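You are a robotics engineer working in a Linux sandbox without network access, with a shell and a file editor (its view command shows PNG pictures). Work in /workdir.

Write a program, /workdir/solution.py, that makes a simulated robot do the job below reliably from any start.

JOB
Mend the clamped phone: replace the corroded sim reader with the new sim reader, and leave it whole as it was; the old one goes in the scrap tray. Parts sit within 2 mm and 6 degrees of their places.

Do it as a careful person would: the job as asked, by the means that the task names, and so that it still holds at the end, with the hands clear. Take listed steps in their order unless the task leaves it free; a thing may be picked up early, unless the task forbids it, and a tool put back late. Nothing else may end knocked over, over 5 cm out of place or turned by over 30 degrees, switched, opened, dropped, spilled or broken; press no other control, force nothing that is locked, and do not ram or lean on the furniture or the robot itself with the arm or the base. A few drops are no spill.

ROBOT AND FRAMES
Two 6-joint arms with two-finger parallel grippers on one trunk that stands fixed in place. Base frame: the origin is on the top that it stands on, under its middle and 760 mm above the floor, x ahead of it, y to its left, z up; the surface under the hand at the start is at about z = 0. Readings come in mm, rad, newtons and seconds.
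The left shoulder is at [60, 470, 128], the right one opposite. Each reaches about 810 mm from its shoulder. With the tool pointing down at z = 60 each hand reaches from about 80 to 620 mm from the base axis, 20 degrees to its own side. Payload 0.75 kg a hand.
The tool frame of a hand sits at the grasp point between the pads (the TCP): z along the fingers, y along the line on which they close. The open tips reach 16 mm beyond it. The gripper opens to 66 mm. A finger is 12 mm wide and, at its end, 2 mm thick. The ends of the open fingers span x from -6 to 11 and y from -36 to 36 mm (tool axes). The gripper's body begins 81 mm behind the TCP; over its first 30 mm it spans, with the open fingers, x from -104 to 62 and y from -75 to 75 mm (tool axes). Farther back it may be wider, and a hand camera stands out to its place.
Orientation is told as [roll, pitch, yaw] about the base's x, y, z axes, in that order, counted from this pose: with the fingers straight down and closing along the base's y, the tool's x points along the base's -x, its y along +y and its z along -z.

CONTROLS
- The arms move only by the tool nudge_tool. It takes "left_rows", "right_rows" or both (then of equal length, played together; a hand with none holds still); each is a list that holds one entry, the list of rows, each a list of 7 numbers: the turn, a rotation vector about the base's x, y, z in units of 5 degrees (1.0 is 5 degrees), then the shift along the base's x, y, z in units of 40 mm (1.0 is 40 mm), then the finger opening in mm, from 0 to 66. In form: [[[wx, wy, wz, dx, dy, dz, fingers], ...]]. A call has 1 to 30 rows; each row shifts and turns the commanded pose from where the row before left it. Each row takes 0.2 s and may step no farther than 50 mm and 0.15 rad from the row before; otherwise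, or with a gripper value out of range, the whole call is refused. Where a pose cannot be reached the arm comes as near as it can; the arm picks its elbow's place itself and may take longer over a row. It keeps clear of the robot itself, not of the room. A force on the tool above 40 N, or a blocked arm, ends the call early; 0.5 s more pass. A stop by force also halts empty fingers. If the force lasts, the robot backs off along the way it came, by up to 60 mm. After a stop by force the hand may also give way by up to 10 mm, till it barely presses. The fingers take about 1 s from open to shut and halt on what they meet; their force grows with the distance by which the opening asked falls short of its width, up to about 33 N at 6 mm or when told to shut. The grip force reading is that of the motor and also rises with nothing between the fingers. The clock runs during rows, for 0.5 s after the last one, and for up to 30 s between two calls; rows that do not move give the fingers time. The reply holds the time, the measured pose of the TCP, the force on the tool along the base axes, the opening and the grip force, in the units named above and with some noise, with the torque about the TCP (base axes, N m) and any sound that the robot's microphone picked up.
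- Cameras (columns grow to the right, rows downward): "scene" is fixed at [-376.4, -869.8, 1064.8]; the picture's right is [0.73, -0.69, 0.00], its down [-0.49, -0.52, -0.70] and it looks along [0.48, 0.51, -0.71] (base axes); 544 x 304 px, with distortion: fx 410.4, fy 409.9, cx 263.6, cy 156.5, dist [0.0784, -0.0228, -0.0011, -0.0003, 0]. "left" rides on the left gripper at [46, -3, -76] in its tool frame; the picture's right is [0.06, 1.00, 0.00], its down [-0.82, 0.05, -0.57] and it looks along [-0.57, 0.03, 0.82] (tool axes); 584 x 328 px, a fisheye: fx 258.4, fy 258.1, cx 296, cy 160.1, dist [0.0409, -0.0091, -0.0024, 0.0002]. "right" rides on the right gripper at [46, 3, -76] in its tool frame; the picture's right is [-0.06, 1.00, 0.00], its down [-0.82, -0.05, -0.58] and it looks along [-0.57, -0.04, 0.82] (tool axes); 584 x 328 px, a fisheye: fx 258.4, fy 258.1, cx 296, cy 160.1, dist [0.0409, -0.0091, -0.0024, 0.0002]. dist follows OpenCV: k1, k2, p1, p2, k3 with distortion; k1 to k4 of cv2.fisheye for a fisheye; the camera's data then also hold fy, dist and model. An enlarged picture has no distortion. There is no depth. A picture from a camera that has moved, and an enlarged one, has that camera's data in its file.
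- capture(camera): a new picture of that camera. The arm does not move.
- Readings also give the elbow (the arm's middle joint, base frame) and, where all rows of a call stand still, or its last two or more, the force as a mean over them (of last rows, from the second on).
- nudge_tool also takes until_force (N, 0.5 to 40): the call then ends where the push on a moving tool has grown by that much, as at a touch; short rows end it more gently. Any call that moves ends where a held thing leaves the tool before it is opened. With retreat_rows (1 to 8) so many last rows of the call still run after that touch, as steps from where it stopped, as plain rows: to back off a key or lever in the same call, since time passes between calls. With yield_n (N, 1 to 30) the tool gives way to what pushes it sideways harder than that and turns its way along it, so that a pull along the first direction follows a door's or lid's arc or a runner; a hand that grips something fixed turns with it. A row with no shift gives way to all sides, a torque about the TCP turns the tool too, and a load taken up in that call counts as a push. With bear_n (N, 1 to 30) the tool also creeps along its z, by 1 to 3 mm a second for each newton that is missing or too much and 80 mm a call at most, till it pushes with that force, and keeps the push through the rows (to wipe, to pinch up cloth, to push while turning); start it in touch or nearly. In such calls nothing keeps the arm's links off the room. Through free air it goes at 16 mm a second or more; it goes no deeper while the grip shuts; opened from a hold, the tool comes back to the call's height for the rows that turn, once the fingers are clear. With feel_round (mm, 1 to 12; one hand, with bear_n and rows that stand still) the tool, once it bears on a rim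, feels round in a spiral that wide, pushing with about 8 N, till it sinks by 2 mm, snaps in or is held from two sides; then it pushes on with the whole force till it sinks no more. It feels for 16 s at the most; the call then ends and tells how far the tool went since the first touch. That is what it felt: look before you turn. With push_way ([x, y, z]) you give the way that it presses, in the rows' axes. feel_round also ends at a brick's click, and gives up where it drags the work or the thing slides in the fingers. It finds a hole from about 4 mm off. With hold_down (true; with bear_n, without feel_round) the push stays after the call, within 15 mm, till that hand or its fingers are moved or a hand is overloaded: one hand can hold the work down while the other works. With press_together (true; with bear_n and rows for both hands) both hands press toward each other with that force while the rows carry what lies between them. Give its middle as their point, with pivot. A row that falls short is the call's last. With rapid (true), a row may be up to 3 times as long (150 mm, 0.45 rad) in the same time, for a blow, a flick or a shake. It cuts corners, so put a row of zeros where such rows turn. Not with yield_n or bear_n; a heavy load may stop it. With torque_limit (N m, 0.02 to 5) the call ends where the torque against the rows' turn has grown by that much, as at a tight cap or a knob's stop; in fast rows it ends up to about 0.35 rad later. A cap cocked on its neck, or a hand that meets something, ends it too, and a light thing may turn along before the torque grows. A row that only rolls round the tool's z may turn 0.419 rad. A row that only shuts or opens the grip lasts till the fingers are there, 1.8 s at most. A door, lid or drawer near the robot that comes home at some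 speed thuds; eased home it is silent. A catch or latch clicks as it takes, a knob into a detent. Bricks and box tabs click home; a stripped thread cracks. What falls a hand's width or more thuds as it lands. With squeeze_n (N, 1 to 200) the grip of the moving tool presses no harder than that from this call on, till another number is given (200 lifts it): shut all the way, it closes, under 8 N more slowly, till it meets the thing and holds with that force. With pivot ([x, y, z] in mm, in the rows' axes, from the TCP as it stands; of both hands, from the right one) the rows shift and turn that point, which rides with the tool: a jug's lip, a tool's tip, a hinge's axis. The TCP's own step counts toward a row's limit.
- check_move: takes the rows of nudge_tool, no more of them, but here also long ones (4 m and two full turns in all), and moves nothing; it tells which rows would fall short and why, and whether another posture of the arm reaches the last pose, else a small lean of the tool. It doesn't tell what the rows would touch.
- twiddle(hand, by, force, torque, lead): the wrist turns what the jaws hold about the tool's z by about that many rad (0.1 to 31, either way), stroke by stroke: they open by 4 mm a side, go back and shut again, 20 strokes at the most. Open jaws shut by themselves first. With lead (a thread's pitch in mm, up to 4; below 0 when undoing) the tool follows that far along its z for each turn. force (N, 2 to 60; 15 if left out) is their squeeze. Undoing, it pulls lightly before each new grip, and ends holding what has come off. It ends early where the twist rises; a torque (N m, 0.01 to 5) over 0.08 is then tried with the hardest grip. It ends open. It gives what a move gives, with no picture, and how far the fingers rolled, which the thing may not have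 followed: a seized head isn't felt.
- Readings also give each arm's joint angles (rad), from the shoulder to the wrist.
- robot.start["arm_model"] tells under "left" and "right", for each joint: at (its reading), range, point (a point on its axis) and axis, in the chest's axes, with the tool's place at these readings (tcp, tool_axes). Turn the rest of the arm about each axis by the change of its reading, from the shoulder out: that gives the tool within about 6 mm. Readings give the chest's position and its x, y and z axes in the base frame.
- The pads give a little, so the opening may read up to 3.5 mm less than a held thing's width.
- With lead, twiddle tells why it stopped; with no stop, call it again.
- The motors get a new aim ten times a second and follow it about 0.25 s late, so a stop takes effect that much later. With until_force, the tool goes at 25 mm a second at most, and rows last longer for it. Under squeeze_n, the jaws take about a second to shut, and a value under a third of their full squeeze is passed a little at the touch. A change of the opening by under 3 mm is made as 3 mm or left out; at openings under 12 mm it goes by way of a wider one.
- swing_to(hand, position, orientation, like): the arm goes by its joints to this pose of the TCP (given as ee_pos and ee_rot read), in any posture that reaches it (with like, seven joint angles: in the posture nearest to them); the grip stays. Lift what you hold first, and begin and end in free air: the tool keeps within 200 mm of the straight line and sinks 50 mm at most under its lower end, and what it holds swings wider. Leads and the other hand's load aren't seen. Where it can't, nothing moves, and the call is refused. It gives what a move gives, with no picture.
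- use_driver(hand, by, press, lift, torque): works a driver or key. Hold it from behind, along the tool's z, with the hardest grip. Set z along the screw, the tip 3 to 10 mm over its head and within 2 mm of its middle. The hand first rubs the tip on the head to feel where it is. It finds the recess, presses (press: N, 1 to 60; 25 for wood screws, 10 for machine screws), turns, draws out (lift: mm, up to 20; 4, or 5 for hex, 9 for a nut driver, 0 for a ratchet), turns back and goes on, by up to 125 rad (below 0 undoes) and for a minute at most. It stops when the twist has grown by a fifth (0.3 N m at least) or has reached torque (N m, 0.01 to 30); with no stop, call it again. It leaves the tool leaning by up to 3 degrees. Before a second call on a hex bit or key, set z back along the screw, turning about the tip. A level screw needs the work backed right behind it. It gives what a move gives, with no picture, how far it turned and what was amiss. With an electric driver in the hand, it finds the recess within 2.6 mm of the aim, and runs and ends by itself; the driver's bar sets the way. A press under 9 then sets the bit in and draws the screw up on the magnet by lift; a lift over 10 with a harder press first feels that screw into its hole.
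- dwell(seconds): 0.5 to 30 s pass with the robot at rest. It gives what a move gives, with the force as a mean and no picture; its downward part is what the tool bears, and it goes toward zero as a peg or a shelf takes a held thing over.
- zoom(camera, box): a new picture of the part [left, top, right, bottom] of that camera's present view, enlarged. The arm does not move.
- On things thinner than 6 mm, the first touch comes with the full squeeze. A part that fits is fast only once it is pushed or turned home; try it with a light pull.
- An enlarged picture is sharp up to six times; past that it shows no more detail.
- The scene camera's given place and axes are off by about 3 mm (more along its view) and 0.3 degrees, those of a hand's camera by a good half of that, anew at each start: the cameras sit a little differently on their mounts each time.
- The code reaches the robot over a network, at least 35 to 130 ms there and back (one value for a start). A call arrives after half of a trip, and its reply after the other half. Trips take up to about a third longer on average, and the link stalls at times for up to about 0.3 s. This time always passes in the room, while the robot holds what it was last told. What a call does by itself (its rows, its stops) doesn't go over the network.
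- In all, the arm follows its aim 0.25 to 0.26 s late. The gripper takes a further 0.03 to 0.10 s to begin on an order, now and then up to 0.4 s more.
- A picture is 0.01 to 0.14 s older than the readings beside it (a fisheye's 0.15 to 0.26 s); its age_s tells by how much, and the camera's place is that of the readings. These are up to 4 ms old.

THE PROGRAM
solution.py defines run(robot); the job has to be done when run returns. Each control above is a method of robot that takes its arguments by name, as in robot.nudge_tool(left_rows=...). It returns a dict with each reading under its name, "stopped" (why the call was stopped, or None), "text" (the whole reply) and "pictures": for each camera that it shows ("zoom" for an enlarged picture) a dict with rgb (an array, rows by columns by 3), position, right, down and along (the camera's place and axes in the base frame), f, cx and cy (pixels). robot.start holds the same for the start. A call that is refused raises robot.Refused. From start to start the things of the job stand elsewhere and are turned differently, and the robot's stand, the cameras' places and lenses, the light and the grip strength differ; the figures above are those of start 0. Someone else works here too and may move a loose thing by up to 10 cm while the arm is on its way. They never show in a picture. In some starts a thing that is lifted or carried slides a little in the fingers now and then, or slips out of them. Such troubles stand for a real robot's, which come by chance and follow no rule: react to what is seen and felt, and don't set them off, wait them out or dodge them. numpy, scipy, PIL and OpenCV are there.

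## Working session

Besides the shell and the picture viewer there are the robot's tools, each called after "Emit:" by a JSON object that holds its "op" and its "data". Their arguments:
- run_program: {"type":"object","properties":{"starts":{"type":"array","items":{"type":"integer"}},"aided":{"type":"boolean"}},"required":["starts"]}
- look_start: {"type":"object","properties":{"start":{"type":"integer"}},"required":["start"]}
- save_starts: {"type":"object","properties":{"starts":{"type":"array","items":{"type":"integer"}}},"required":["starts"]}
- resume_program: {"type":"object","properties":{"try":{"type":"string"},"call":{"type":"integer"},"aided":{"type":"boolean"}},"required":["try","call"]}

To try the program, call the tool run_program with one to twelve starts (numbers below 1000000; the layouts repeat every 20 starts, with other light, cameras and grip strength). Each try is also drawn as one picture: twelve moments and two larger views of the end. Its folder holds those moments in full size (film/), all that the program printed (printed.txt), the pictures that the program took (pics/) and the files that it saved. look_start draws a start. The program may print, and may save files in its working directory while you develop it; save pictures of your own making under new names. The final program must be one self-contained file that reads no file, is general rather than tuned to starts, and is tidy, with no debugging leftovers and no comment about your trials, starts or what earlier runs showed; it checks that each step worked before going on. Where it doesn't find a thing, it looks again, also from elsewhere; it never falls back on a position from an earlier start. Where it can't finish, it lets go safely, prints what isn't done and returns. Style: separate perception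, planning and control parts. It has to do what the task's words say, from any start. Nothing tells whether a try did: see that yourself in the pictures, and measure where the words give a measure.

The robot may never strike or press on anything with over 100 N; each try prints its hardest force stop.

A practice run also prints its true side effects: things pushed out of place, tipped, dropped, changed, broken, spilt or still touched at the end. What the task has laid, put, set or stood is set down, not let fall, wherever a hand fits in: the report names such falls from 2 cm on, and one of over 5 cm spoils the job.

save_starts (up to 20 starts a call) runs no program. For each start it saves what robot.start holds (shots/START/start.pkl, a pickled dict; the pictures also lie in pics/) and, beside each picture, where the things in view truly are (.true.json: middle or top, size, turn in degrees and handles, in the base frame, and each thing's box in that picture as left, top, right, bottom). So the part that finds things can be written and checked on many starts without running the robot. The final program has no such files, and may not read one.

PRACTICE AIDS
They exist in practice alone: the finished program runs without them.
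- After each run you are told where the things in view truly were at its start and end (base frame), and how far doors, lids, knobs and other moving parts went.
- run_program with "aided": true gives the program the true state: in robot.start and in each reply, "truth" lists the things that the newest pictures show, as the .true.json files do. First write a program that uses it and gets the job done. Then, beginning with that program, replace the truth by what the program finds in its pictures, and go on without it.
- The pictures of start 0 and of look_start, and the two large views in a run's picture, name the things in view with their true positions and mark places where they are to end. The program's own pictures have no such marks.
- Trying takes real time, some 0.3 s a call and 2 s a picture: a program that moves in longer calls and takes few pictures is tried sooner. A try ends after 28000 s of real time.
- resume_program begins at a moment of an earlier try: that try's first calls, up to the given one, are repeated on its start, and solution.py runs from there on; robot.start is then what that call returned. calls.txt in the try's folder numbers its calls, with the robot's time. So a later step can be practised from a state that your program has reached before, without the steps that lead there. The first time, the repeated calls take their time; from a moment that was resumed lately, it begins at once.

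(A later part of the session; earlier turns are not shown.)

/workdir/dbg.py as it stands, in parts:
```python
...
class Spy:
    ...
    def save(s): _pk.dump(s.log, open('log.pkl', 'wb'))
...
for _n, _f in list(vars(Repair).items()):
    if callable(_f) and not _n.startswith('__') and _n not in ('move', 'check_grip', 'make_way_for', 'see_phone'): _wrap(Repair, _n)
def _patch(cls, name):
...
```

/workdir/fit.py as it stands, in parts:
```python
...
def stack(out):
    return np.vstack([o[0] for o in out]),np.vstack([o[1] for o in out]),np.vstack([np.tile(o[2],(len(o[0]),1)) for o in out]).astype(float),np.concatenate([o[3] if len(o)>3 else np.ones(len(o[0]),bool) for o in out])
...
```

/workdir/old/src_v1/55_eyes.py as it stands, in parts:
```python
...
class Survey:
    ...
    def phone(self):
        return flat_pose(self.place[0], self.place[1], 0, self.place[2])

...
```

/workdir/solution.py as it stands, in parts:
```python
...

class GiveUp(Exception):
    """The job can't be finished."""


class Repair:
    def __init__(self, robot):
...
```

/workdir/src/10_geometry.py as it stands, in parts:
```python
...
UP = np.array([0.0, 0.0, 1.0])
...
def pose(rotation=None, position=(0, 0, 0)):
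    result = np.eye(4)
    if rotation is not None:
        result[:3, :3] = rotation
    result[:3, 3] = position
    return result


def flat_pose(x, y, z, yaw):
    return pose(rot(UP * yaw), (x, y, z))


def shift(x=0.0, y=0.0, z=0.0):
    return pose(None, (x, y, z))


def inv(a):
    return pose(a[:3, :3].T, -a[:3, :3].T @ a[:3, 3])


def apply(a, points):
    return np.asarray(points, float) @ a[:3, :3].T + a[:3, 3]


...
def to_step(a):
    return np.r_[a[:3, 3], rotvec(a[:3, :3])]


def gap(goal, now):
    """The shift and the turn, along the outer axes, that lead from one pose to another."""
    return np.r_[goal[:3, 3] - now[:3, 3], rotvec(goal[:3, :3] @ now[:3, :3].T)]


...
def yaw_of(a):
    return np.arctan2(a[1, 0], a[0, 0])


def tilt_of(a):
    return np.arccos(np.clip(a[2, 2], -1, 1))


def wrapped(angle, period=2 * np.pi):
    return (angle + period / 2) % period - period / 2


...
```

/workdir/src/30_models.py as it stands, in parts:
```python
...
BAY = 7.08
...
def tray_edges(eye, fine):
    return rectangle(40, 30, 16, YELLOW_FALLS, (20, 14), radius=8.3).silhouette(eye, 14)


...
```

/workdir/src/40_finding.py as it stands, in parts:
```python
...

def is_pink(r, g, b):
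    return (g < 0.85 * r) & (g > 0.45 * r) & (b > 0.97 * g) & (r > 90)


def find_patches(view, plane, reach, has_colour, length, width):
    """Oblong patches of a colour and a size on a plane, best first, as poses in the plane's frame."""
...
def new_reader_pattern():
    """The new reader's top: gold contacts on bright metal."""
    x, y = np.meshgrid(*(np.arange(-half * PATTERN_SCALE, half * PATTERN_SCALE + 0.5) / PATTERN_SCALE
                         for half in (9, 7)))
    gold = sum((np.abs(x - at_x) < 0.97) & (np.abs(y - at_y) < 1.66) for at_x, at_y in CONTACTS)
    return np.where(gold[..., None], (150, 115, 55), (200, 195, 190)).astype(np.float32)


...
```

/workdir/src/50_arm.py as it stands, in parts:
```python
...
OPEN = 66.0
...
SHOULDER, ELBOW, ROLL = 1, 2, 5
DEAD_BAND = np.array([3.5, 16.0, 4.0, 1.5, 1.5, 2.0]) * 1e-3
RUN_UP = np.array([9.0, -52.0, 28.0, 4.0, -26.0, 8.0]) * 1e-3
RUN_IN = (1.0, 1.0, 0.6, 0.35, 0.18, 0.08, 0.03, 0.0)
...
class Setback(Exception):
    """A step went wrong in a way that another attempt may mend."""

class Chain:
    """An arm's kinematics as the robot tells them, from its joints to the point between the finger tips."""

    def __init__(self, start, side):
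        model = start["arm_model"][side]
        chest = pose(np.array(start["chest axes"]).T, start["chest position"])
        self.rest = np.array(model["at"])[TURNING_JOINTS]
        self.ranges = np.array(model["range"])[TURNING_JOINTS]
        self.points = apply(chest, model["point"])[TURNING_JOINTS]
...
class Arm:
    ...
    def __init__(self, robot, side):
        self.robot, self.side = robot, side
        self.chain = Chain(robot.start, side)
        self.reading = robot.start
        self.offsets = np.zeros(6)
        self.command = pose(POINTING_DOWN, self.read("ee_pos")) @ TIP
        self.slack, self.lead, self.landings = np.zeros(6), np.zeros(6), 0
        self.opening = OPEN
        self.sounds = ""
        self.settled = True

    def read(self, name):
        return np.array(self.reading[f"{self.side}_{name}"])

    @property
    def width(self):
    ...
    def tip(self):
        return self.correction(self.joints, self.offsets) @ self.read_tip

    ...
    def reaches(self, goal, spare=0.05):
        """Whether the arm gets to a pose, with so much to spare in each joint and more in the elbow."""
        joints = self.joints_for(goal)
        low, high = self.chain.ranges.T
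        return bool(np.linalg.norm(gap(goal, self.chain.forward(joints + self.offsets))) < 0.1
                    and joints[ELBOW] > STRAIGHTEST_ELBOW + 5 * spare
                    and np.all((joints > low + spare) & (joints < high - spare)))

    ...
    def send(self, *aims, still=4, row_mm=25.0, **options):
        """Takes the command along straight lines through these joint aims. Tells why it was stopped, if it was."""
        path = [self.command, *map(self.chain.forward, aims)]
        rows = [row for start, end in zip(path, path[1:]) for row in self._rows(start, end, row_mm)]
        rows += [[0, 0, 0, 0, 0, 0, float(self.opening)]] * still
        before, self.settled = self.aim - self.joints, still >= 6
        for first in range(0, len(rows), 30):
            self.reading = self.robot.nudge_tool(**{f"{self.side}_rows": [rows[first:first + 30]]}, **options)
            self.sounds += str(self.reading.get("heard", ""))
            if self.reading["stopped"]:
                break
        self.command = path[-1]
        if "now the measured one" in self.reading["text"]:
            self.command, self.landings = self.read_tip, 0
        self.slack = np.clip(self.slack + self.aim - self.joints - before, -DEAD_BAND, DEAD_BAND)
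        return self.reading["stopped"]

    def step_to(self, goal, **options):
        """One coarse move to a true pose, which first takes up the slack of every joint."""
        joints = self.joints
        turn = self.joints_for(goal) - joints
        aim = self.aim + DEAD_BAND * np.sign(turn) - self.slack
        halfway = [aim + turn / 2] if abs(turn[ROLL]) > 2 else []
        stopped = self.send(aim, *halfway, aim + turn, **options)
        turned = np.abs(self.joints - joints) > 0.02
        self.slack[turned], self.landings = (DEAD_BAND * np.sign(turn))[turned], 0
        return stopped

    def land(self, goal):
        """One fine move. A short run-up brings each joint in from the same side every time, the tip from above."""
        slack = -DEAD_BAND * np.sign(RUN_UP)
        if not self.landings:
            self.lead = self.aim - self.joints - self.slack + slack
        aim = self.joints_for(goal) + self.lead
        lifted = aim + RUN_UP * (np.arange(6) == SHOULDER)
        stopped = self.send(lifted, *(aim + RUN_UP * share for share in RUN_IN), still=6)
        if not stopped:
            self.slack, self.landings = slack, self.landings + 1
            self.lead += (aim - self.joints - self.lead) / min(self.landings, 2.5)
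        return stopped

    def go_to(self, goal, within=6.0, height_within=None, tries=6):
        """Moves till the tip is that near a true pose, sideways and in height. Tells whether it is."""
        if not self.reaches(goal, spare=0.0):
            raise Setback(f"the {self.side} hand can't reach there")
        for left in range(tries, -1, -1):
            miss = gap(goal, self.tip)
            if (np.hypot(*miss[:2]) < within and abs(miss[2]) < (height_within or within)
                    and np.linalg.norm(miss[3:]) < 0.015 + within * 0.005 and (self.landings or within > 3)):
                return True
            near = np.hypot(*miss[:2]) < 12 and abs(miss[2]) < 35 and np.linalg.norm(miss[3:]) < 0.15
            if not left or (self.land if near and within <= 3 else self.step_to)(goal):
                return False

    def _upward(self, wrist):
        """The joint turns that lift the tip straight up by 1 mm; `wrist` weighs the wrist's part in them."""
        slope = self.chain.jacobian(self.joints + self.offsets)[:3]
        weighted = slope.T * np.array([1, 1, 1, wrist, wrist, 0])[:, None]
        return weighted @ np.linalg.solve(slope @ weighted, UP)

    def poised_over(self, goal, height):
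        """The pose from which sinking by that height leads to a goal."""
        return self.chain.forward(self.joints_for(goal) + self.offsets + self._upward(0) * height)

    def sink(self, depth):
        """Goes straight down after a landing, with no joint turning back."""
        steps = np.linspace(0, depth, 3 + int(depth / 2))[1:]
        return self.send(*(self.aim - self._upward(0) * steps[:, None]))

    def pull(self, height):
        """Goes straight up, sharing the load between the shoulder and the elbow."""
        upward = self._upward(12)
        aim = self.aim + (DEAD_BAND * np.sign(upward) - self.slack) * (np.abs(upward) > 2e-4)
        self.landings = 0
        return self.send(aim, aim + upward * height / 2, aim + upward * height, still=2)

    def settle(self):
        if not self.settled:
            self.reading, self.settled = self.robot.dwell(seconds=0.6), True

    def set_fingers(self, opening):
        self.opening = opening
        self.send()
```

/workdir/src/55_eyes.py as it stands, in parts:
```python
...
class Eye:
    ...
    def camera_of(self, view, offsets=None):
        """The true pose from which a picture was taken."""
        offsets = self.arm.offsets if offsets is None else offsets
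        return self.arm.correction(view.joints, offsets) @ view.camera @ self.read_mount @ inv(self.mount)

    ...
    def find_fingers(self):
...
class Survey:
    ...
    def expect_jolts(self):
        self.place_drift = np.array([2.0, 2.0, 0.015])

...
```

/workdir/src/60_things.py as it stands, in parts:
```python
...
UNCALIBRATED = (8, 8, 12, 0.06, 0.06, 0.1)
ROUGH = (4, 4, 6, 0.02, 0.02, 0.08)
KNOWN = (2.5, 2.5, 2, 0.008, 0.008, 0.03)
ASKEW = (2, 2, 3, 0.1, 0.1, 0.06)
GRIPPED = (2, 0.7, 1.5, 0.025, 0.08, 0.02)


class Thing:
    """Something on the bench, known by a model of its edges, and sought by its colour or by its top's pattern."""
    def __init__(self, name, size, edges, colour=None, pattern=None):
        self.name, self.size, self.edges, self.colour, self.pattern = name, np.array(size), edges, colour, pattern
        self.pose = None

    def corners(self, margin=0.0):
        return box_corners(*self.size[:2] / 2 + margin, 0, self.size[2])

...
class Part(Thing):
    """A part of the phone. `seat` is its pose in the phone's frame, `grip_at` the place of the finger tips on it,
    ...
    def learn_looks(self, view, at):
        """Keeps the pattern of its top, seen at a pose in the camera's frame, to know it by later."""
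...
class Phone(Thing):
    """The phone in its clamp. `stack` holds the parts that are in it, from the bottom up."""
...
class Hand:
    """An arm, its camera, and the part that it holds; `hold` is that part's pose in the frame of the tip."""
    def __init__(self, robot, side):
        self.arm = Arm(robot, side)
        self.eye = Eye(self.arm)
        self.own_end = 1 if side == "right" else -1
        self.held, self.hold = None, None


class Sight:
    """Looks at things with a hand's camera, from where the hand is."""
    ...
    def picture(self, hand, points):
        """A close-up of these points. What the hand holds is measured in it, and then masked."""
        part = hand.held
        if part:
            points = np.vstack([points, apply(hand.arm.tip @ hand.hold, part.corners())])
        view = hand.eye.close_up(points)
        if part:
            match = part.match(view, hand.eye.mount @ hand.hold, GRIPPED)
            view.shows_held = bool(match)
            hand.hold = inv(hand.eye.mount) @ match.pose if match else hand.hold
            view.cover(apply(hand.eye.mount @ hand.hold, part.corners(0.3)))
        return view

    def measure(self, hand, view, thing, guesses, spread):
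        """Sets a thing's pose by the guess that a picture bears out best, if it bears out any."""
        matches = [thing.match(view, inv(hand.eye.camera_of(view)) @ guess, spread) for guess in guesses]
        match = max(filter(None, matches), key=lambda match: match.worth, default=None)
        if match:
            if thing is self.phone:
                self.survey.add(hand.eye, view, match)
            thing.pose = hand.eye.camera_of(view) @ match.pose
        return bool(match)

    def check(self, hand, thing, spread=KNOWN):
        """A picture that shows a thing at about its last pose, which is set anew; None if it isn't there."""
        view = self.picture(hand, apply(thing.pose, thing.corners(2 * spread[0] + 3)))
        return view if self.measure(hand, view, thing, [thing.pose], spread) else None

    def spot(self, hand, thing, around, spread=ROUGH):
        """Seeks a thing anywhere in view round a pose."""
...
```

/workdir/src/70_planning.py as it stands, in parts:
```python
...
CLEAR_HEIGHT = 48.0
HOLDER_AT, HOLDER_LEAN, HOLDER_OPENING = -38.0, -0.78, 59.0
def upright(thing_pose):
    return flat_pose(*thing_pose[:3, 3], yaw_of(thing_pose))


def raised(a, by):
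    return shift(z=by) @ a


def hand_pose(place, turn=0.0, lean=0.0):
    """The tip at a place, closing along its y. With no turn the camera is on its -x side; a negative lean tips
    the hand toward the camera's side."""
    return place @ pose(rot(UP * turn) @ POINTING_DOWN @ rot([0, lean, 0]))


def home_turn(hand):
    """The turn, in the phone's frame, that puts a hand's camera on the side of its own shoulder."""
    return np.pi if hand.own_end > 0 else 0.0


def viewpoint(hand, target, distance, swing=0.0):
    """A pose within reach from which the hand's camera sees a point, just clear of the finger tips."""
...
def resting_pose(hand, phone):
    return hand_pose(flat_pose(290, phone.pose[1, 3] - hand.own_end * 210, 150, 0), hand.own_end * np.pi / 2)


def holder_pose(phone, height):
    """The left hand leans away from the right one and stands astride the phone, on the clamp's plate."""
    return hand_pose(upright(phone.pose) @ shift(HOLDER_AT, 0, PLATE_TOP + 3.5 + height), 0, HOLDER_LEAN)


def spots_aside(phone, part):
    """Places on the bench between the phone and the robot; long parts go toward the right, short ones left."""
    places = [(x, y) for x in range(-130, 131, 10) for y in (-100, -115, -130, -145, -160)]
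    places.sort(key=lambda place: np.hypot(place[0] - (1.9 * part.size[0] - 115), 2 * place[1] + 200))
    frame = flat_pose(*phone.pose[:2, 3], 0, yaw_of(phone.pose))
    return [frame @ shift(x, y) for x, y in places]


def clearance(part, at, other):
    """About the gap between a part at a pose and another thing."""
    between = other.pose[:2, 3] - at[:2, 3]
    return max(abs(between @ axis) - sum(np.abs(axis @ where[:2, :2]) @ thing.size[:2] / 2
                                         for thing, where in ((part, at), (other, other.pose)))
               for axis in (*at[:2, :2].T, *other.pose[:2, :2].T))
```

```bash
cd /workdir && mkdir -p old/src_v3 && cp src/* old/src_v3/ && python3 - <<'E'
import re
def sub(path, old, new, count=1):
    s=open(path).read()
    assert s.count(old)>=1, (path, old)
    open(path,'w').write(s.replace(old,new,count))
A='src/50_arm.py'
sub(A,'[3.5, 16.0, 4.0','[3.5, 15.0, 4.0')
sub(A,'''        self.sounds = ""
        self.settled = True
''','''        self.sounds = ""
        self.settled = True

    def _note(self, reply):
        self.reading = reply
        self.sounds += str(reply.get("heard", ""))
''')
sub(A,'''through these joint aims. Tells why it was stopped, if it was."""''','''through these joint aims."""''')
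sub(A,'''            self.reading = self.robot.nudge_tool(**{f"{self.side}_rows": [rows[first:first + 30]]}, **options)
            self.sounds += str(self.reading.get("heard", ""))
''','''            self._note(self.robot.nudge_tool(**{f"{self.side}_rows": [rows[first:first + 30]]}, **options))
''')
sub(A,'''        if "now the measured one" in self.reading["text"]:
            self.command, self.landings = self.read_tip, 0
        self.slack = np.clip(self.slack + self.aim - self.joints - before, -DEAD_BAND, DEAD_BAND)
        return self.reading["stopped"]
''','''        if self.reading["stopped"] or "now the measured one" in self.reading["text"]:
            self.command, self.landings = self.read_tip, 0
        self.slack = np.clip(self.slack + self.aim - self.joints - before, -DEAD_BAND, DEAD_BAND)
        if self.reading["stopped"]:
            raise Setback(f"the {self.side} arm was stopped: {self.reading['stopped']}")
''')
sub(A,'''        stopped = self.send(aim, *halfway, aim + turn, **options)
''','''        self.send(aim, *halfway, aim + turn)
''')
sub(A,'def step_to(self, goal, **options)','def step_to(self, goal)')
sub(A,'''[turned], 0
        return stopped
''','''[turned], 0
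''')
sub(A,'''        stopped = self.send(lifted, *(aim + RUN_UP * share for share in RUN_IN), still=6)
        if not stopped:
            self.slack, self.landings = slack, self.landings + 1
            self.lead += (aim - self.joints - self.lead) / min(self.landings, 2.5)
        return stopped
''','''        self.send(lifted, *(aim + RUN_UP * share for share in RUN_IN), still=6)
        self.slack, self.landings = slack, self.landings + 1
        self.lead += (aim - self.joints - self.lead) / min(self.landings, 2.5)
''')
sub(A,'''            if not left or (self.land if near and within <= 3 else self.step_to)(goal):
                return False
''','''            if left:
                (self.land if near and within <= 3 else self.step_to)(goal)
        return False
''')
sub(A,'        return self.send(*(self.aim - self._upward(0)','        self.send(*(self.aim - self._upward(0)')
sub(A,'''        aim = self.aim + (DEAD_BAND * np.sign(upward) - self.slack) * (np.abs(upward) > 2e-4)
        self.landings = 0
        return self.send(aim, aim + upward * height / 2, aim + upward * height, still=2)
''','''        slack = np.where(np.abs(upward) > 2e-4, DEAD_BAND * np.sign(upward), self.slack)
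        aim = self.aim + slack - self.slack
        self.send(aim, aim + upward * height / 2, aim + upward * height, still=3)
        self.slack, self.landings = slack, 0

    def bear(self, force, **options):
        """Pushes straight down with a force."""
        self.send(still=10, bear_n=force, push_way=[0, 0, -1], **options)
        self.landings = 0
''')
sub(A,'''            self.reading, self.settled = self.robot.dwell(seconds=0.6), True
''','''            self._note(self.robot.dwell(seconds=0.6))
            self.settled = True
''')
sub('src/30_models.py','YELLOW_FALLS, (20, 14)','YELLOW_FALLS, (28, 22)')
sub('src/40_finding.py','''def is_pink(r, g, b):
    return (g < 0.85 * r) & (g > 0.45 * r) & (b > 0.97 * g) & (r > 90)


''','')
T='src/60_things.py'
sub(T,'''        self.pose = None
''','''        self.pose, self.lost = None, True
''')
sub(T,'''GRIPPED = (2, 0.7, 1.5, 0.025, 0.08, 0.02)
''','''GRIPPED = (2, 0.7, 1.5, 0.025, 0.08, 0.02)
SLID = (5, 0.7, 4, 0.025, 0.25, 0.02)
''')
sub(T,'''            match = part.match(view, hand.eye.mount @ hand.hold, GRIPPED)
            view.shows_held = bool(match)
''','''            guess = hand.eye.mount @ hand.hold
            match = part.match(view, guess, GRIPPED) or part.match(view, guess, SLID)
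            hand.hold_known = bool(match)
''')
sub(T,'''        self.held, self.hold = None, None
''','''        self.held, self.hold, self.hold_known = None, None, False

    @property
    def held_pose(self):
        return self.arm.tip @ self.hold

    @property
    def has_lost_part(self):
        return bool(self.held) and self.arm.width < self.held.size[1] - 4
''')
sub(T,'apply(hand.arm.tip @ hand.hold, part.corners())','apply(hand.held_pose, part.corners())')
sub(T,'''            thing.pose = hand.eye.camera_of(view) @ match.pose
''','''            thing.pose, thing.lost = hand.eye.camera_of(view) @ match.pose, False
''')
P='src/70_planning.py'
sub(P,'hand.own_end * 210, 150, 0)','hand.own_end * 240, 180, 0)')
E
cat >> src/70_planning.py <<'E'


def search_views(hand, around):
    """Viewpoints within reach that together cover the bench round a pose, each with the place that it looks at."""
    for x, y, swing in ((0, 0, 0), (0, 0, 0.8), (-80, 0, 0.4), (0, 90, 0.4), (0, -90, 0.4), (80, 0, 0.4),
                        (-80, 90, 0.4), (-80, -90, 0.4), (70, 90, 0.4), (70, -90, 0.4)):
        place = shift(x, y) @ around
        goal = viewpoint(hand, (*place[:2, 3], 20), 210, swing)
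        if hand.arm.reaches(goal):
            yield goal, place


def choose_grip(part, hands, destinations):
    """A hand and its turn for taking a part, such that it can go on to the first destination that allows it."""
    for destination in destinations:
        for hand in hands:
            for turn in (home_turn(hand), home_turn(hand) + np.pi):
                if all(hand.arm.reaches(raised(hand_pose(upright(at) @ part.grip_at, turn), 25))
                       for at in (part.pose, destination)):
                    return hand, turn
    raise GiveUp(f"the {part.name} is out of reach")


def can_bring(hand, destination):
    """Whether a hand holds its part squarely enough, and reaches far enough, to put it at a pose."""
    goal, grip = destination @ inv(hand.hold), inv(hand.hold)[:3, 3] - hand.held.grip_at[:3, 3]
    return (hand.hold_known and tilt_of(goal) > np.pi - 0.15 and abs(grip[0]) < 0.2 * hand.held.size[0]
            and hand.arm.reaches(raised(goal, 25), spare=0.02))


def lies_in_seat(error):
    """Whether a part is in its seat, if not yet all the way down."""
    return np.hypot(*error[:2]) < 1.6 and abs(error[5]) < 0.07


def lies_home(error, part):
    return lies_in_seat(error) and error[2] < 2.0 and np.abs(error[3:5] * part.size[1::-1] / 2).max() < 1.2
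E
cat > src/80_job.py <<'E'


# ======================================================================================================
# Control: the job
# ======================================================================================================

ATTEMPTS = 8


class Repair:
    """Each step of the job starts from whatever state the things are in, so it can be repeated after a setback."""

    def __init__(self, robot):
        self.left, self.right = Hand(robot, "left"), Hand(robot, "right")
        self.hands = self.right, self.left
        reader = dict(size=(20, 16, 4.6), seat=(BAY, 0, 25.05), grip_at=(0, 0, 2.8), lead_in=1.8, clicks=True,
                      either_way=True)
        self.old_reader = Part("old SIM reader", edges=None, **reader)
        self.new_reader = Part("new SIM reader", edges=new_reader_edges, pattern=new_reader_pattern(), **reader)
        self.battery = Part("battery", (54, 36, 5.8), battery_edges, seat=(BAY, 0, 29.9), grip_at=(0, 0, 2.2),
                            lead_in=6.0, clicks=False)
        self.cover = Part("cover", (112, 47.6, 13.9), cover_edges, seat=(0, 0, 24.1), grip_at=(6, 0, 5.0),
                          lead_in=12.0, clicks=True, colour=is_red)
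        self.phone = Phone([self.old_reader, self.battery, self.cover])
        self.tray = Thing("scrap tray", (80, 60, 16), tray_edges, colour=is_yellow)
        self.sight = Sight(self.phone, self.hands)
        self.holding_down = False

    # ----- moving -----

    def move(self, hand, goal, within=6.0, height_within=None, tries=6):
        """Goes to a pose, by way of a height that clears everything."""
        arm = hand.arm
        clear = CLEAR_HEIGHT + (hand.held.grip_at[2, 3] if hand.held else 4)
        miss = gap(goal, arm.tip)
        if np.hypot(*miss[:2]) > 12 or np.linalg.norm(miss[3:]) > 0.25:
            if arm.tip[2, 3] < clear - 2:
                arm.go_to(raised(arm.tip, clear - arm.tip[2, 3]), within=5)
            if goal[2, 3] < clear:
                arm.go_to(raised(goal, clear - goal[2, 3]), within=8)
        there = arm.go_to(goal, within, height_within, tries)
        if hand.has_lost_part:
            raise Setback(f"the {hand.held.name} slipped out")
        return there

    def rest(self, hand):
        self.move(hand, resting_pose(hand, self.phone), within=20)

    def make_way_for(self, hand):
        self.let_go_of_clamp()
        self.rest(self.left if hand is self.right else self.right)

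    def holder_of(self, part):
        return next((hand for hand in self.hands if hand.held is part), None)

    # ----- looking -----

    def find(self, thing, hands=None, spread=ROUGH):
        """Seeks a thing round its last pose from one viewpoint after another, with the nearer hand first."""
        around = thing.pose
        for hand in hands or sorted(self.hands, key=lambda hand: hand.own_end * (around[1, 3] - 60)):
            self.make_way_for(hand)
            for goal, place in search_views(hand, around):
                self.move(hand, goal, within=15)
                if self.sight.spot(hand, thing, place, spread):
                    return
        raise GiveUp(f"the {thing.name} was not found")

    def see(self, hand, thing, spreads=(KNOWN, ROUGH)):
        """Measures a thing anew from where the hand is, and gives the picture."""
        for spread in spreads:
            view = self.sight.check(hand, thing, spread)
            if view:
                return view
        thing.lost = True
        raise Setback(f"the {thing.name} is not where it was")

    def survey_bench(self):
        """Finds the phone and calibrates both arms and their cameras by it."""
        self.phone.pose = flat_pose(320, -20, 0, -np.pi / 2)
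        for hand in self.hands:
            hand.arm.go_to(resting_pose(hand, self.phone), within=20)
        for hand in self.hands:
            self.find(self.phone, [hand], UNCALIBRATED)
            hand.eye.find_fingers()
            for distance, swing in ((180, 0.9), (190, -0.4), (150, 0.2)):
                self.move(hand, viewpoint(hand, self.phone.pose[:3, 3] + 25 * UP, distance, swing), within=10)
                if not self.sight.check(hand, self.phone, UNCALIBRATED):
                    self.find(self.phone, [hand], UNCALIBRATED)
        self.sight.survey.expect_jolts()
        self.tray.pose = self.phone.pose @ shift(195, -10, 10)
        self.new_reader.pose = self.phone.pose @ shift(-150, 0, 10)

    # ----- holding the clamp down -----

    def hold_clamp_down(self):
        if self.holding_down:
            return
        arm = self.left.arm
        self.make_way_for(self.left)
        arm.set_fingers(HOLDER_OPENING)
        self.move(self.left, holder_pose(self.phone, 32), within=3)
        self.see(self.left, self.phone)
        arm.go_to(holder_pose(self.phone, 16), within=1.8, height_within=3)
        arm.go_to(holder_pose(self.phone, 3), within=1.5, height_within=2)
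        self.holding_down = True
        arm.bear(18, hold_down=True)

    def let_go_of_clamp(self):
        if self.holding_down:
            self.holding_down = False
            self.left.arm.bear(1)
            self.left.arm.go_to(holder_pose(self.phone, 40), within=6)

    # ----- taking and setting down -----

    def grip(self, hand, part, goal):
        """Shuts the fingers on a part. If they catch its surroundings instead, they try again a little higher."""
        arm = hand.arm
        arm.go_to(raised(goal, part.size[2] - part.grip_at[2, 3] + 4), within=2, height_within=2)
        arm.go_to(goal, within=1.3, height_within=0.6, tries=10)
        arm.set_fingers(0)
        if abs(arm.width - part.size[1] + 1.1) > 1.6:
            raise Setback(f"the fingers missed the {part.name}")
        hand.hold = inv(goal) @ part.pose
        hand.hold[2, 3] -= goal[2, 3] - arm.tip[2, 3]

    def take_out(self, part):
        """Pulls a part off the phone with the right hand, while the left one holds the clamp down."""
        hand, arm = self.right, self.right.arm
        if self.phone.lost:
            self.find(self.phone)
        self.hold_clamp_down()
        arm.set_fingers(part.size[1] + 12)
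        self.move(hand, raised(hand_pose(self.phone.pose @ part.seat @ part.grip_at), 26), within=3)
        view = self.see(hand, self.phone)
        part.pose, part.lost = self.phone.pose @ part.seat, False
        if not part.colour:
            part.learn_looks(view, inv(hand.eye.camera_of(view)) @ part.pose)
        self.grip(hand, part, hand_pose(part.pose @ part.grip_at))
        start = arm.tip[2, 3]
        for _ in range(16):
            arm.pull(4)
            if arm.tip[2, 3] > start + part.lead_in + 3 or arm.width < part.size[1] - 4:
                break
        else:
            raise Setback(f"the {part.name} does not come off")
        self.phone.stack.remove(part)
        self.lift(hand, part)

    def lift(self, hand, part):
        hand.held, arm = part, hand.arm
        self.move(hand, raised(arm.tip, CLEAR_HEIGHT + part.grip_at[2, 3] - arm.tip[2, 3]), within=4)
        self.sight.picture(hand, np.zeros((0, 3)))

    def pick_up(self, part, destination):
        """Takes a loose part, if possible with a hand that can bring it to a destination."""
        if part.lost:
            self.find(part)
        if part.either_way and abs(wrapped(yaw_of(part.pose) - yaw_of(destination))) > np.pi / 2:
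            part.pose = part.pose @ flat_pose(0, 0, 0, np.pi)
        hand, turn = choose_grip(part, self.hands, (destination, self.free_spot(part, self.hands), part.pose))
        self.make_way_for(hand)
        hand.arm.set_fingers(part.size[1] + 12)
        self.move(hand, raised(hand_pose(upright(part.pose) @ part.grip_at, turn), 26), within=3)
        self.see(hand, part, (ROUGH,))
        self.grip(hand, part, hand_pose(upright(part.pose) @ part.grip_at, turn))
        self.lift(hand, part)
        return hand

    def fetch(self, part, destination):
        """Gives the hand that holds a part ready for a destination, after a change of grip on the bench if need be."""
        for _ in range(3):
            hand = self.holder_of(part) or self.pick_up(part, destination)
            if can_bring(hand, destination):
                return hand
            self.set_down(hand, self.free_spot(part, self.hands))
        raise Setback(f"the {part.name} can't be gripped well")

    def release(self, hand):
        part, arm = hand.held, hand.arm
        part.pose, hand.held = hand.held_pose, None
        arm.set_fingers(part.size[1] + 9)
        arm.go_to(raised(arm.tip, 26), within=4)

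    def set_down(self, hand, place):
        part = hand.held
        self.move(hand, raised(place @ inv(hand.hold), 6), within=3)
        hand.arm.sink(hand.held_pose[2, 3] - place[2, 3] + 1.0)
        self.release(hand)
        part.pose = upright(part.pose)
        self.see(hand, part, (ROUGH,))

    def free_spot(self, part, hands):
        others = [thing for thing in (self.cover, self.battery, self.old_reader, self.new_reader, self.tray)
                  if thing is not part and thing.pose is not None and thing not in self.phone.stack]
        for place in spots_aside(self.phone, part):
            if (all(clearance(part, place, other) > 30 for other in others)
                    and all(hand.arm.reaches(raised(hand_pose(place, home_turn(hand)), 45)) for hand in hands)):
                return place
        raise GiveUp(f"there is no room to lay the {part.name} aside")

    # ----- fitting -----

    def lower_into_seat(self, hand):
        part, arm = hand.held, hand.arm

        def goal():
            return self.phone.pose @ part.seat @ inv(hand.hold)

        self.move(hand, raised(goal(), max(part.lead_in + 12, 22)), within=3)
        self.see(hand, self.phone)
        self.move(hand, arm.poised_over(goal(), part.lead_in + 4), within=1.5)
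        self.see(hand, self.phone)
        if not can_bring(hand, self.phone.pose @ part.seat):
            raise Setback(f"the {part.name} has slid in the fingers")
        self.move(hand, arm.poised_over(goal(), part.lead_in + 2.5), within=0.5, height_within=1.2, tries=12)
        arm.sink(gap(arm.tip, goal())[2] + 1.5)

    def press(self, hand, force):
        """Presses down and eases off again. Tells whether something snapped home."""
        hand.arm.sounds = ""
        hand.arm.bear(force)
        hand.arm.bear(1)
        return "snap" in hand.arm.sounds or "click" in hand.arm.sounds

    def press_with_tips(self, hand, part, force):
        arm = hand.arm
        turn = np.pi * (abs(wrapped(yaw_of(arm.tip) - yaw_of(self.phone.pose))) < np.pi / 2)
        top = hand_pose(self.phone.pose @ part.seat @ shift(z=part.size[2]), turn)
        arm.set_fingers(0)
        arm.go_to(raised(top, 5), within=1.2, height_within=1.5)
        snapped = self.press(hand, force)
        arm.go_to(raised(top, 24), within=4)
        arm.set_fingers(part.size[1] + 12)
        return snapped

    def seat_error(self, hand, part):
        """How far a part that has been let go lies from its seat."""
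        self.phone.on_trial = part
        try:
            view = self.see(hand, self.phone)
        finally:
            self.phone.on_trial = None
        seat = self.phone.pose @ part.seat
        if not self.sight.measure(hand, view, part, [seat, part.pose], ASKEW):
            part.lost = True
            raise Setback(f"the {part.name} is not in its seat")
        return to_step(inv(seat) @ part.pose)

    # ----- the steps -----

    def lay_aside(self, part):
        if part in self.phone.stack:
            self.take_out(part)
        place = self.free_spot(part, [self.right])
        self.set_down(self.fetch(part, place), place)

    def place_in_tray(self):
        return upright(self.tray.pose) @ flat_pose(0, 0, 4, wrapped(yaw_of(self.phone.pose) - yaw_of(self.tray.pose)))

    def scrap(self, part):
        if part in self.phone.stack:
            self.take_out(part)
        hand = self.fetch(part, self.place_in_tray())
        self.make_way_for(hand)
        if self.tray.lost:
            self.move(hand, raised(self.place_in_tray() @ inv(hand.hold), 45), within=10)
            if not self.sight.spot(hand, self.tray, self.tray.pose):
                self.find(self.tray, [hand])
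        self.move(hand, raised(self.place_in_tray() @ inv(hand.hold), 35), within=5)
        self.see(hand, self.tray, (ROUGH,))
        self.set_down(hand, self.place_in_tray())
        if np.any(np.abs((inv(self.tray.pose) @ part.pose)[:2, 3]) > self.tray.size[:2] / 2 - 10):
            raise Setback(f"the {part.name} is not in the tray")

    def fit(self, part):
        if self.phone.lost:
            self.find(self.phone, [hand for hand in self.hands if hand.held])
        hand = self.fetch(part, self.phone.pose @ part.seat)
        self.lower_into_seat(hand)
        snapped = self.press(hand, 20 if part.clicks else 10)
        self.release(hand)
        error = self.seat_error(hand, part)
        for force in (22, 30):
            if lies_in_seat(error) and not snapped and (part.clicks or not lies_home(error, part)):
                snapped = self.press_with_tips(hand, part, force)
                error = self.seat_error(hand, part)
        if not (snapped and lies_in_seat(error) or lies_home(error, part)):
            raise Setback(f"the {part.name} did not go home")
        self.phone.stack.append(part)

    def recover(self):
        """After a setback, notes a lost part, and takes empty fingers off what they touch."""
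        for hand in self.hands:
            arm = hand.arm
            if hand is self.left and self.holding_down:
                continue
            if hand.held:
                arm.send()
            if hand.has_lost_part:
                hand.held.pose, hand.held.lost, hand.held = upright(hand.held_pose), True, None
            if not hand.held and 2 < arm.width and arm.opening == 0:
                arm.set_fingers(min(arm.width + 9, OPEN))
            if arm.tip[2, 3] < CLEAR_HEIGHT:
                arm.go_to(raised(arm.tip, CLEAR_HEIGHT + 6 - arm.tip[2, 3]))
            if not hand.held and arm.opening == 0:
                arm.set_fingers(OPEN)

    def attempt(self, step, *parts):
        for count in range(ATTEMPTS):
            try:
                if count:
                    self.recover()
                return step(*parts)
            except Setback as setback:
                print(f"Setback: {setback}.")
        raise GiveUp("it went wrong too often")

    def clear_hands(self):
        for hand in self.hands:
            if hand.held:
                self.set_down(hand, self.free_spot(hand.held, [hand]))
        self.let_go_of_clamp()
        for hand in self.hands:
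            self.rest(hand)

    def run(self):
        steps = [("find the phone", self.survey_bench),
                 ("take the cover off", self.lay_aside, self.cover),
                 ("take the battery out", self.lay_aside, self.battery),
                 ("put the old SIM reader in the scrap tray", self.scrap, self.old_reader),
                 ("fit the new SIM reader", self.fit, self.new_reader),
                 ("put the battery back", self.fit, self.battery),
                 ("close the cover", self.fit, self.cover)]
        try:
            while steps:
                self.attempt(*steps[0][1:])
                steps.pop(0)
            print("The phone is mended.")
        except GiveUp as reason:
            print(f"Giving up, as {reason}. Not done: {', '.join(step[0] for step in steps)}.")
            self.recover()
        self.attempt(self.clear_hands)
E
python3 - <<'E'
import re
p='/workdir/src/50_arm.py'; s=open(p).read()
s=s.replace('''class Chain:''','''class GiveUp(Exception):
    """The job can't be finished."""


class Chain:''',1); open(p,'w').write(s)
p='/workdir/dbg.py'; s=open(p).read()
s=s.replace("('move', 'check_grip', 'make_way_for', 'see_phone')","('move', 'make_way_for', 'see', 'holder_of', 'attempt', 'place_in_tray', 'free_spot', 'rest')")
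open(p,'w').write(s)
E
cat > exp.py <<'E'
def run(robot):
    import io,contextlib
    robot=Spy(robot); out=io.StringIO()
    with contextlib.redirect_stdout(out):
        try: Repair(robot).run()
        except Exception: _tb.print_exc(file=out)
    robot.save(); open('trace.txt','w').write(out.getvalue())
    print('\n'.join(l.strip()[:150] for l in out.getvalue().split('\n') if any(k in l for k in ('!!','Setback:','mended','Giving','Error','FAILED')))[-900:])
E
./build.sh exp.py && python3 -c "import solution"
```

```text
(no output)
```

Emit:
{"op": "run_program", "data": {"starts": [0,1,5]}}

```text
start 0: the program ran to its end; ended at 533 s after 256 calls; force stops 0; side effects: none; picture: runs/028_start0/film.png
truly, at the start (base frame, mm): clamped keypad phone middle [293.0, 10.0, 19.0], turned -90.0 degrees; new sim reader middle [295.0, 170.0, 18.0], turned -90.0 degrees; battery cover middle [293.0, 10.0, 32.0], turned -90.0 degrees; scrap tray top [278.0, -187.0, 17.0], turned -97.0 degrees; scrap tray middle [278.0, -187.0, 21.0], turned -97.0 degrees; opening card middle [380.0, -34.0, 4.0], turned -20.0 degrees; glue remover middle [454.0, -174.0, 28.0], turned 9.0 degrees; toothbrush middle [446.0, -91.0, 12.0], turned -4.0 degrees; precision screwdriver middle [440.0, -108.0, 12.0], turned -3.0 degrees; right mouse button middle [380.0, -263.0, 37.0], slid to -0.0 (shut 0.0, open 1.0); scroll wheel middle [379.0, -276.0, 41.0], turned to 0.0 degrees (shut 0.0, open 360.0); computer mouse middle [355.0, -277.0, 32.0], turned 4.0 degrees; left mouse button middle [382.0, -289.0, 37.0], slid to -0.0 (shut 0.0, open 1.0); slim screwdriver middle [486.0, -129.0, 4.0], turned 0.0 degrees; spare part pad middle [295.0, 170.0, 10.0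], turned -90.0 degrees; tweezer leg middle [413.0, 24.0, 7.0], turned to -0.0 degrees (shut 0.0, open 5.0)
truly, at the end (base frame, mm): clamped keypad phone middle [294.0, 10.0, 19.0], turned -90.0 degrees; keypad phone battery middle [294.0, 3.0, 33.0], turned -90.0 degrees; new sim reader middle [294.0, 3.0, 27.0], turned -90.0 degrees; battery cover middle [197.0, -100.0, 7.0], turned -90.0 degrees; corroded sim reader middle [280.0, -189.0, 19.0], turned -90.0 degrees; scrap tray top [281.0, -186.0, 17.0], turned -97.0 degrees; scrap tray middle [281.0, -186.0, 21.0], turned -97.0 degrees; computer mouse middle [355.0, -277.0, 32.0], turned 4.0 degrees; scroll wheel middle [379.0, -276.0, 41.0], turned to 0.0 degrees (shut 0.0, open 360.0); right mouse button middle [380.0, -263.0, 37.0], slid to -0.0 (shut 0.0, open 1.0); left mouse button middle [382.0, -289.0, 37.0], slid to -0.0 (shut 0.0, open 1.0); hot air hose middle [352.0, 360.0, 27.0]; spare part pad middle [296.0, 170.0, 10.0], turned -90.0 degrees; glue remover middle [454.0, -174.0, 28.0], turned 9.0 degrees; mouse pad middle [448.0, -304.0, 14.0], turned -89.0 degrees; precision screwdriver middle [441.0, -108.0, 12.0], turned -3.0 degrees
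truly, parts that move: right mouse button slides from 0 (shut) to 1 (open) mm: -0 at the start, -0 to -0 on the way, -0 at the end; scroll wheel turns from 0 (shut) to 360 (open) degrees: 0 at the start, 0 to 0 on the way, 0 at the end; left mouse button slides from 0 (shut) to 1 (open) mm: -0 at the start, -0 to -0 on the way, -0 at the end; tweezer leg turns from 0 (shut) to 5 (open) degrees: -0 at the start, -0 to -0 on the way, -0 at the end; remover speed button slides from 0 (shut) to 1 (open) mm: -0 at the start, -0 to -0 on the way, -0 at the end; remover power button slides from 0 (shut) to 1 (open) mm: -0 at the start, -0 to -0 on the way, -0 at the end
!! [47 t=92] None ['heard: pop']
!! [98 t=202] stopped in row 3 (right hand): the held thing left the tool; the commanded pose is now the measured one ['heard: pop', 'stopped in row 3
Setback: the right arm was stopped: stopped in row 3 (right hand): the held thing left the tool; the commanded pose is now the measured one.
!! [161 t=332] None ['heard: snap']
!! [162 t=335] None ['heard: pop']
!! [163 t=336] None ['heard: snap']
Setback: the phone is not where it was.
Giving up, as the phone was not found. Not done: close the cover.

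start 1: the program ran to its end; ended at 326 s after 164 calls; force stops 0; side effects: kp worn was dropped, not set down; picture: runs/028_start1/film.png
truly, at the start (base frame, mm): clamped keypad phone middle [343.0, 10.0, 19.0], turned -90.0 degrees; new sim reader middle [345.0, 170.0, 18.0], turned -90.0 degrees; battery cover middle [343.0, 10.0, 32.0], turned -90.0 degrees; scrap tray top [323.0, -189.0, 17.0], turned -90.0 degrees; scrap tray middle [323.0, -189.0, 21.0], turned -90.0 degrees; spare part pad middle [345.0, 170.0, 10.0], turned -90.0 degrees; right mouse button middle [430.0, -263.0, 37.0], slid to -0.0 (shut 0.0, open 1.0); computer mouse middle [405.0, -277.0, 32.0], turned 4.0 degrees; magnet pin middle [472.0, 97.0, 16.0], turned -86.0 degrees; silicone work mat middle [450.0, 100.0, 4.0], turned -90.0 degrees; glue remover middle [504.0, -174.0, 28.0], turned 9.0 degrees; opening card middle [430.0, -34.0, 4.0], turned -20.0 degrees; tweezer leg middle [463.0, 24.0, 7.0], turned to -0.0 degrees (shut 0.0, open 5.0); precision screwdriver middle [490.0, -108.0, 12.0], turned -4.0 degrees; toothbrush middle [496.0, -91.0, 12.0], turned -4.0 degrees; tweezers middle [459.0, 17.0, 7.0], turned -159.0 degrees
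truly, at the end (base frame, mm): clamped keypad phone middle [344.0, 10.0, 19.0], turned -90.0 degrees; keypad phone battery middle [243.0, 31.0, 3.0], turned -90.0 degrees; new sim reader middle [346.0, 170.0, 18.0], turned -90.0 degrees; battery cover middle [244.0, -89.0, 7.0], turned -90.0 degrees; corroded sim reader middle [318.0, -192.0, 19.0], turned 119.0 degrees; scrap tray top [323.0, -189.0, 17.0], turned -90.0 degrees; scrap tray middle [323.0, -189.0, 21.0], turned -90.0 degrees; computer mouse middle [405.0, -277.0, 32.0], turned 4.0 degrees; spare part pad middle [346.0, 170.0, 10.0], turned -90.0 degrees; scroll wheel middle [429.0, -276.0, 41.0], turned to 0.0 degrees (shut 0.0, open 360.0); right mouse button middle [430.0, -263.0, 37.0], slid to -0.0 (shut 0.0, open 1.0); left mouse button middle [432.0, -289.0, 37.0], slid to -0.0 (shut 0.0, open 1.0); hot air hose middle [403.0, 359.0, 27.0]; tiny screw middle [401.0, -109.0, 4.0], turned -80.0 degrees; tiny screw middle [442.0, -104.0, 4.0], turned -30.0 degrees; glue remover middle [504.0, -174.0, 28.0], turned 9.0 degrees
truly, parts that move: right mouse button slides from 0 (shut) to 1 (open) mm: -0 at the start, -0 to -0 on the way, -0 at the end; tweezer leg turns from 0 (shut) to 5 (open) degrees: -0 at the start, -0 to -0 on the way, -0 at the end; remover speed button slides from 0 (shut) to 1 (open) mm: -0 at the start, -0 to -0 on the way, -0 at the end; scroll wheel turns from 0 (shut) to 360 (open) degrees: 0 at the start, 0 to 0 on the way, 0 at the end; left mouse button slides from 0 (shut) to 1 (open) mm: -0 at the start, -0 to -0 on the way, -0 at the end
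!! [48 t=96] None ['heard: pop']
!! [95 t=191] None ['heard: pop']
!! [107 t=214] stopped in row 22 (right hand): the held thing left the tool; the commanded pose is now the measured one ['heard: thud', 'stopped in ro
Setback: the right arm was stopped: stopped in row 22 (right hand): the held thing left the tool; the commanded pose is now the measured one.
Giving up, as the old SIM reader was not found. Not done: put the old SIM reader in the scrap tray, fit the new SIM reader, put the battery back, clos

start 5: the program ran to its end; ended at 583 s after 288 calls; force stops 0; side effects: none; picture: runs/028_start5/film.png
truly, at the start (base frame, mm): clamped keypad phone middle [343.0, -90.0, 19.0], turned -90.0 degrees; new sim reader middle [345.0, 70.0, 18.0], turned -90.0 degrees; battery cover middle [343.0, -90.0, 32.0], turned -90.0 degrees; scrap tray top [330.0, -288.0, 17.0], turned -90.0 degrees; scrap tray middle [330.0, -288.0, 21.0], turned -90.0 degrees; spare part pad middle [345.0, 70.0, 10.0], turned -90.0 degrees; magnet pin middle [472.0, -3.0, 16.0], turned -86.0 degrees; right mouse button middle [430.0, -363.0, 37.0], slid to -0.0 (shut 0.0, open 1.0); scroll wheel middle [429.0, -376.0, 41.0], turned to 0.0 degrees (shut 0.0, open 360.0); silicone work mat middle [450.0, 0.0, 4.0], turned -90.0 degrees; opening card middle [430.0, -134.0, 4.0], turned -20.0 degrees; computer mouse middle [405.0, -377.0, 32.0], turned 4.0 degrees; glue remover middle [504.0, -274.0, 28.0], turned 9.0 degrees; left mouse button middle [432.0, -389.0, 37.0], slid to -0.0 (shut 0.0, open 1.0); toothbrush middle [496.0, -191.0, 12.0], turned -4.0 degrees; precision screwdriver middle [490.0, -208.0, 12.0], turned -4.0 degrees
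truly, at the end (base frame, mm): clamped keypad phone middle [344.0, -89.0, 19.0], turned -90.0 degrees; keypad phone battery middle [345.0, -96.0, 35.0], turned -90.0 degrees; new sim reader middle [344.0, -96.0, 28.0], turned -90.0 degrees; battery cover middle [246.0, -165.0, 7.0], turned -90.0 degrees; corroded sim reader middle [329.0, -291.0, 19.0], turned -90.0 degrees; scrap tray top [330.0, -288.0, 17.0], turned -90.0 degrees; scrap tray middle [330.0, -288.0, 21.0], turned -90.0 degrees; computer mouse middle [405.0, -377.0, 32.0], turned 4.0 degrees; scroll wheel middle [429.0, -376.0, 41.0], turned to 0.0 degrees (shut 0.0, open 360.0); right mouse button middle [430.0, -363.0, 37.0], slid to -0.0 (shut 0.0, open 1.0); spare part pad middle [346.0, 70.0, 10.0], turned -90.0 degrees; left mouse button middle [432.0, -389.0, 37.0], slid to -0.0 (shut 0.0, open 1.0); hot air hose middle [402.0, 259.0, 27.0]; glue remover middle [504.0, -274.0, 28.0], turned 9.0 degrees; mouse pad middle [498.0, -404.0, 14.0], turned -89.0 degrees; wide tooth comb middle [458.0, 287.0, 4.0], turned -33.0 degrees
truly, parts that move: right mouse button slides from 0 (shut) to 1 (open) mm: -0 at the start, -0 to -0 on the way, -0 at the end; scroll wheel turns from 0 (shut) to 360 (open) degrees: 0 at the start, 0 to 0 on the way, 0 at the end; left mouse button slides from 0 (shut) to 1 (open) mm: -0 at the start, -0 to -0 on the way, -0 at the end; tweezer leg turns from 0 (shut) to 5 (open) degrees: -0 at the start, -0 to -0 on the way, -0 at the end; remover speed button slides from 0 (shut) to 1 (open) mm: -0 at the start, -0 to -0 on the way, -0 at the end; remover power button slides from 0 (shut) to 1 (open) mm: -0 at the start, -0 to -0 on the way, -0 at the end
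!! [53 t=106] None ['heard: pop']
!! [99 t=197] None ['heard: pop']
!! [192 t=395] None ['heard: snap']
Setback: the phone is not where it was.
Giving up, as the phone was not found. Not done: close the cover.
```

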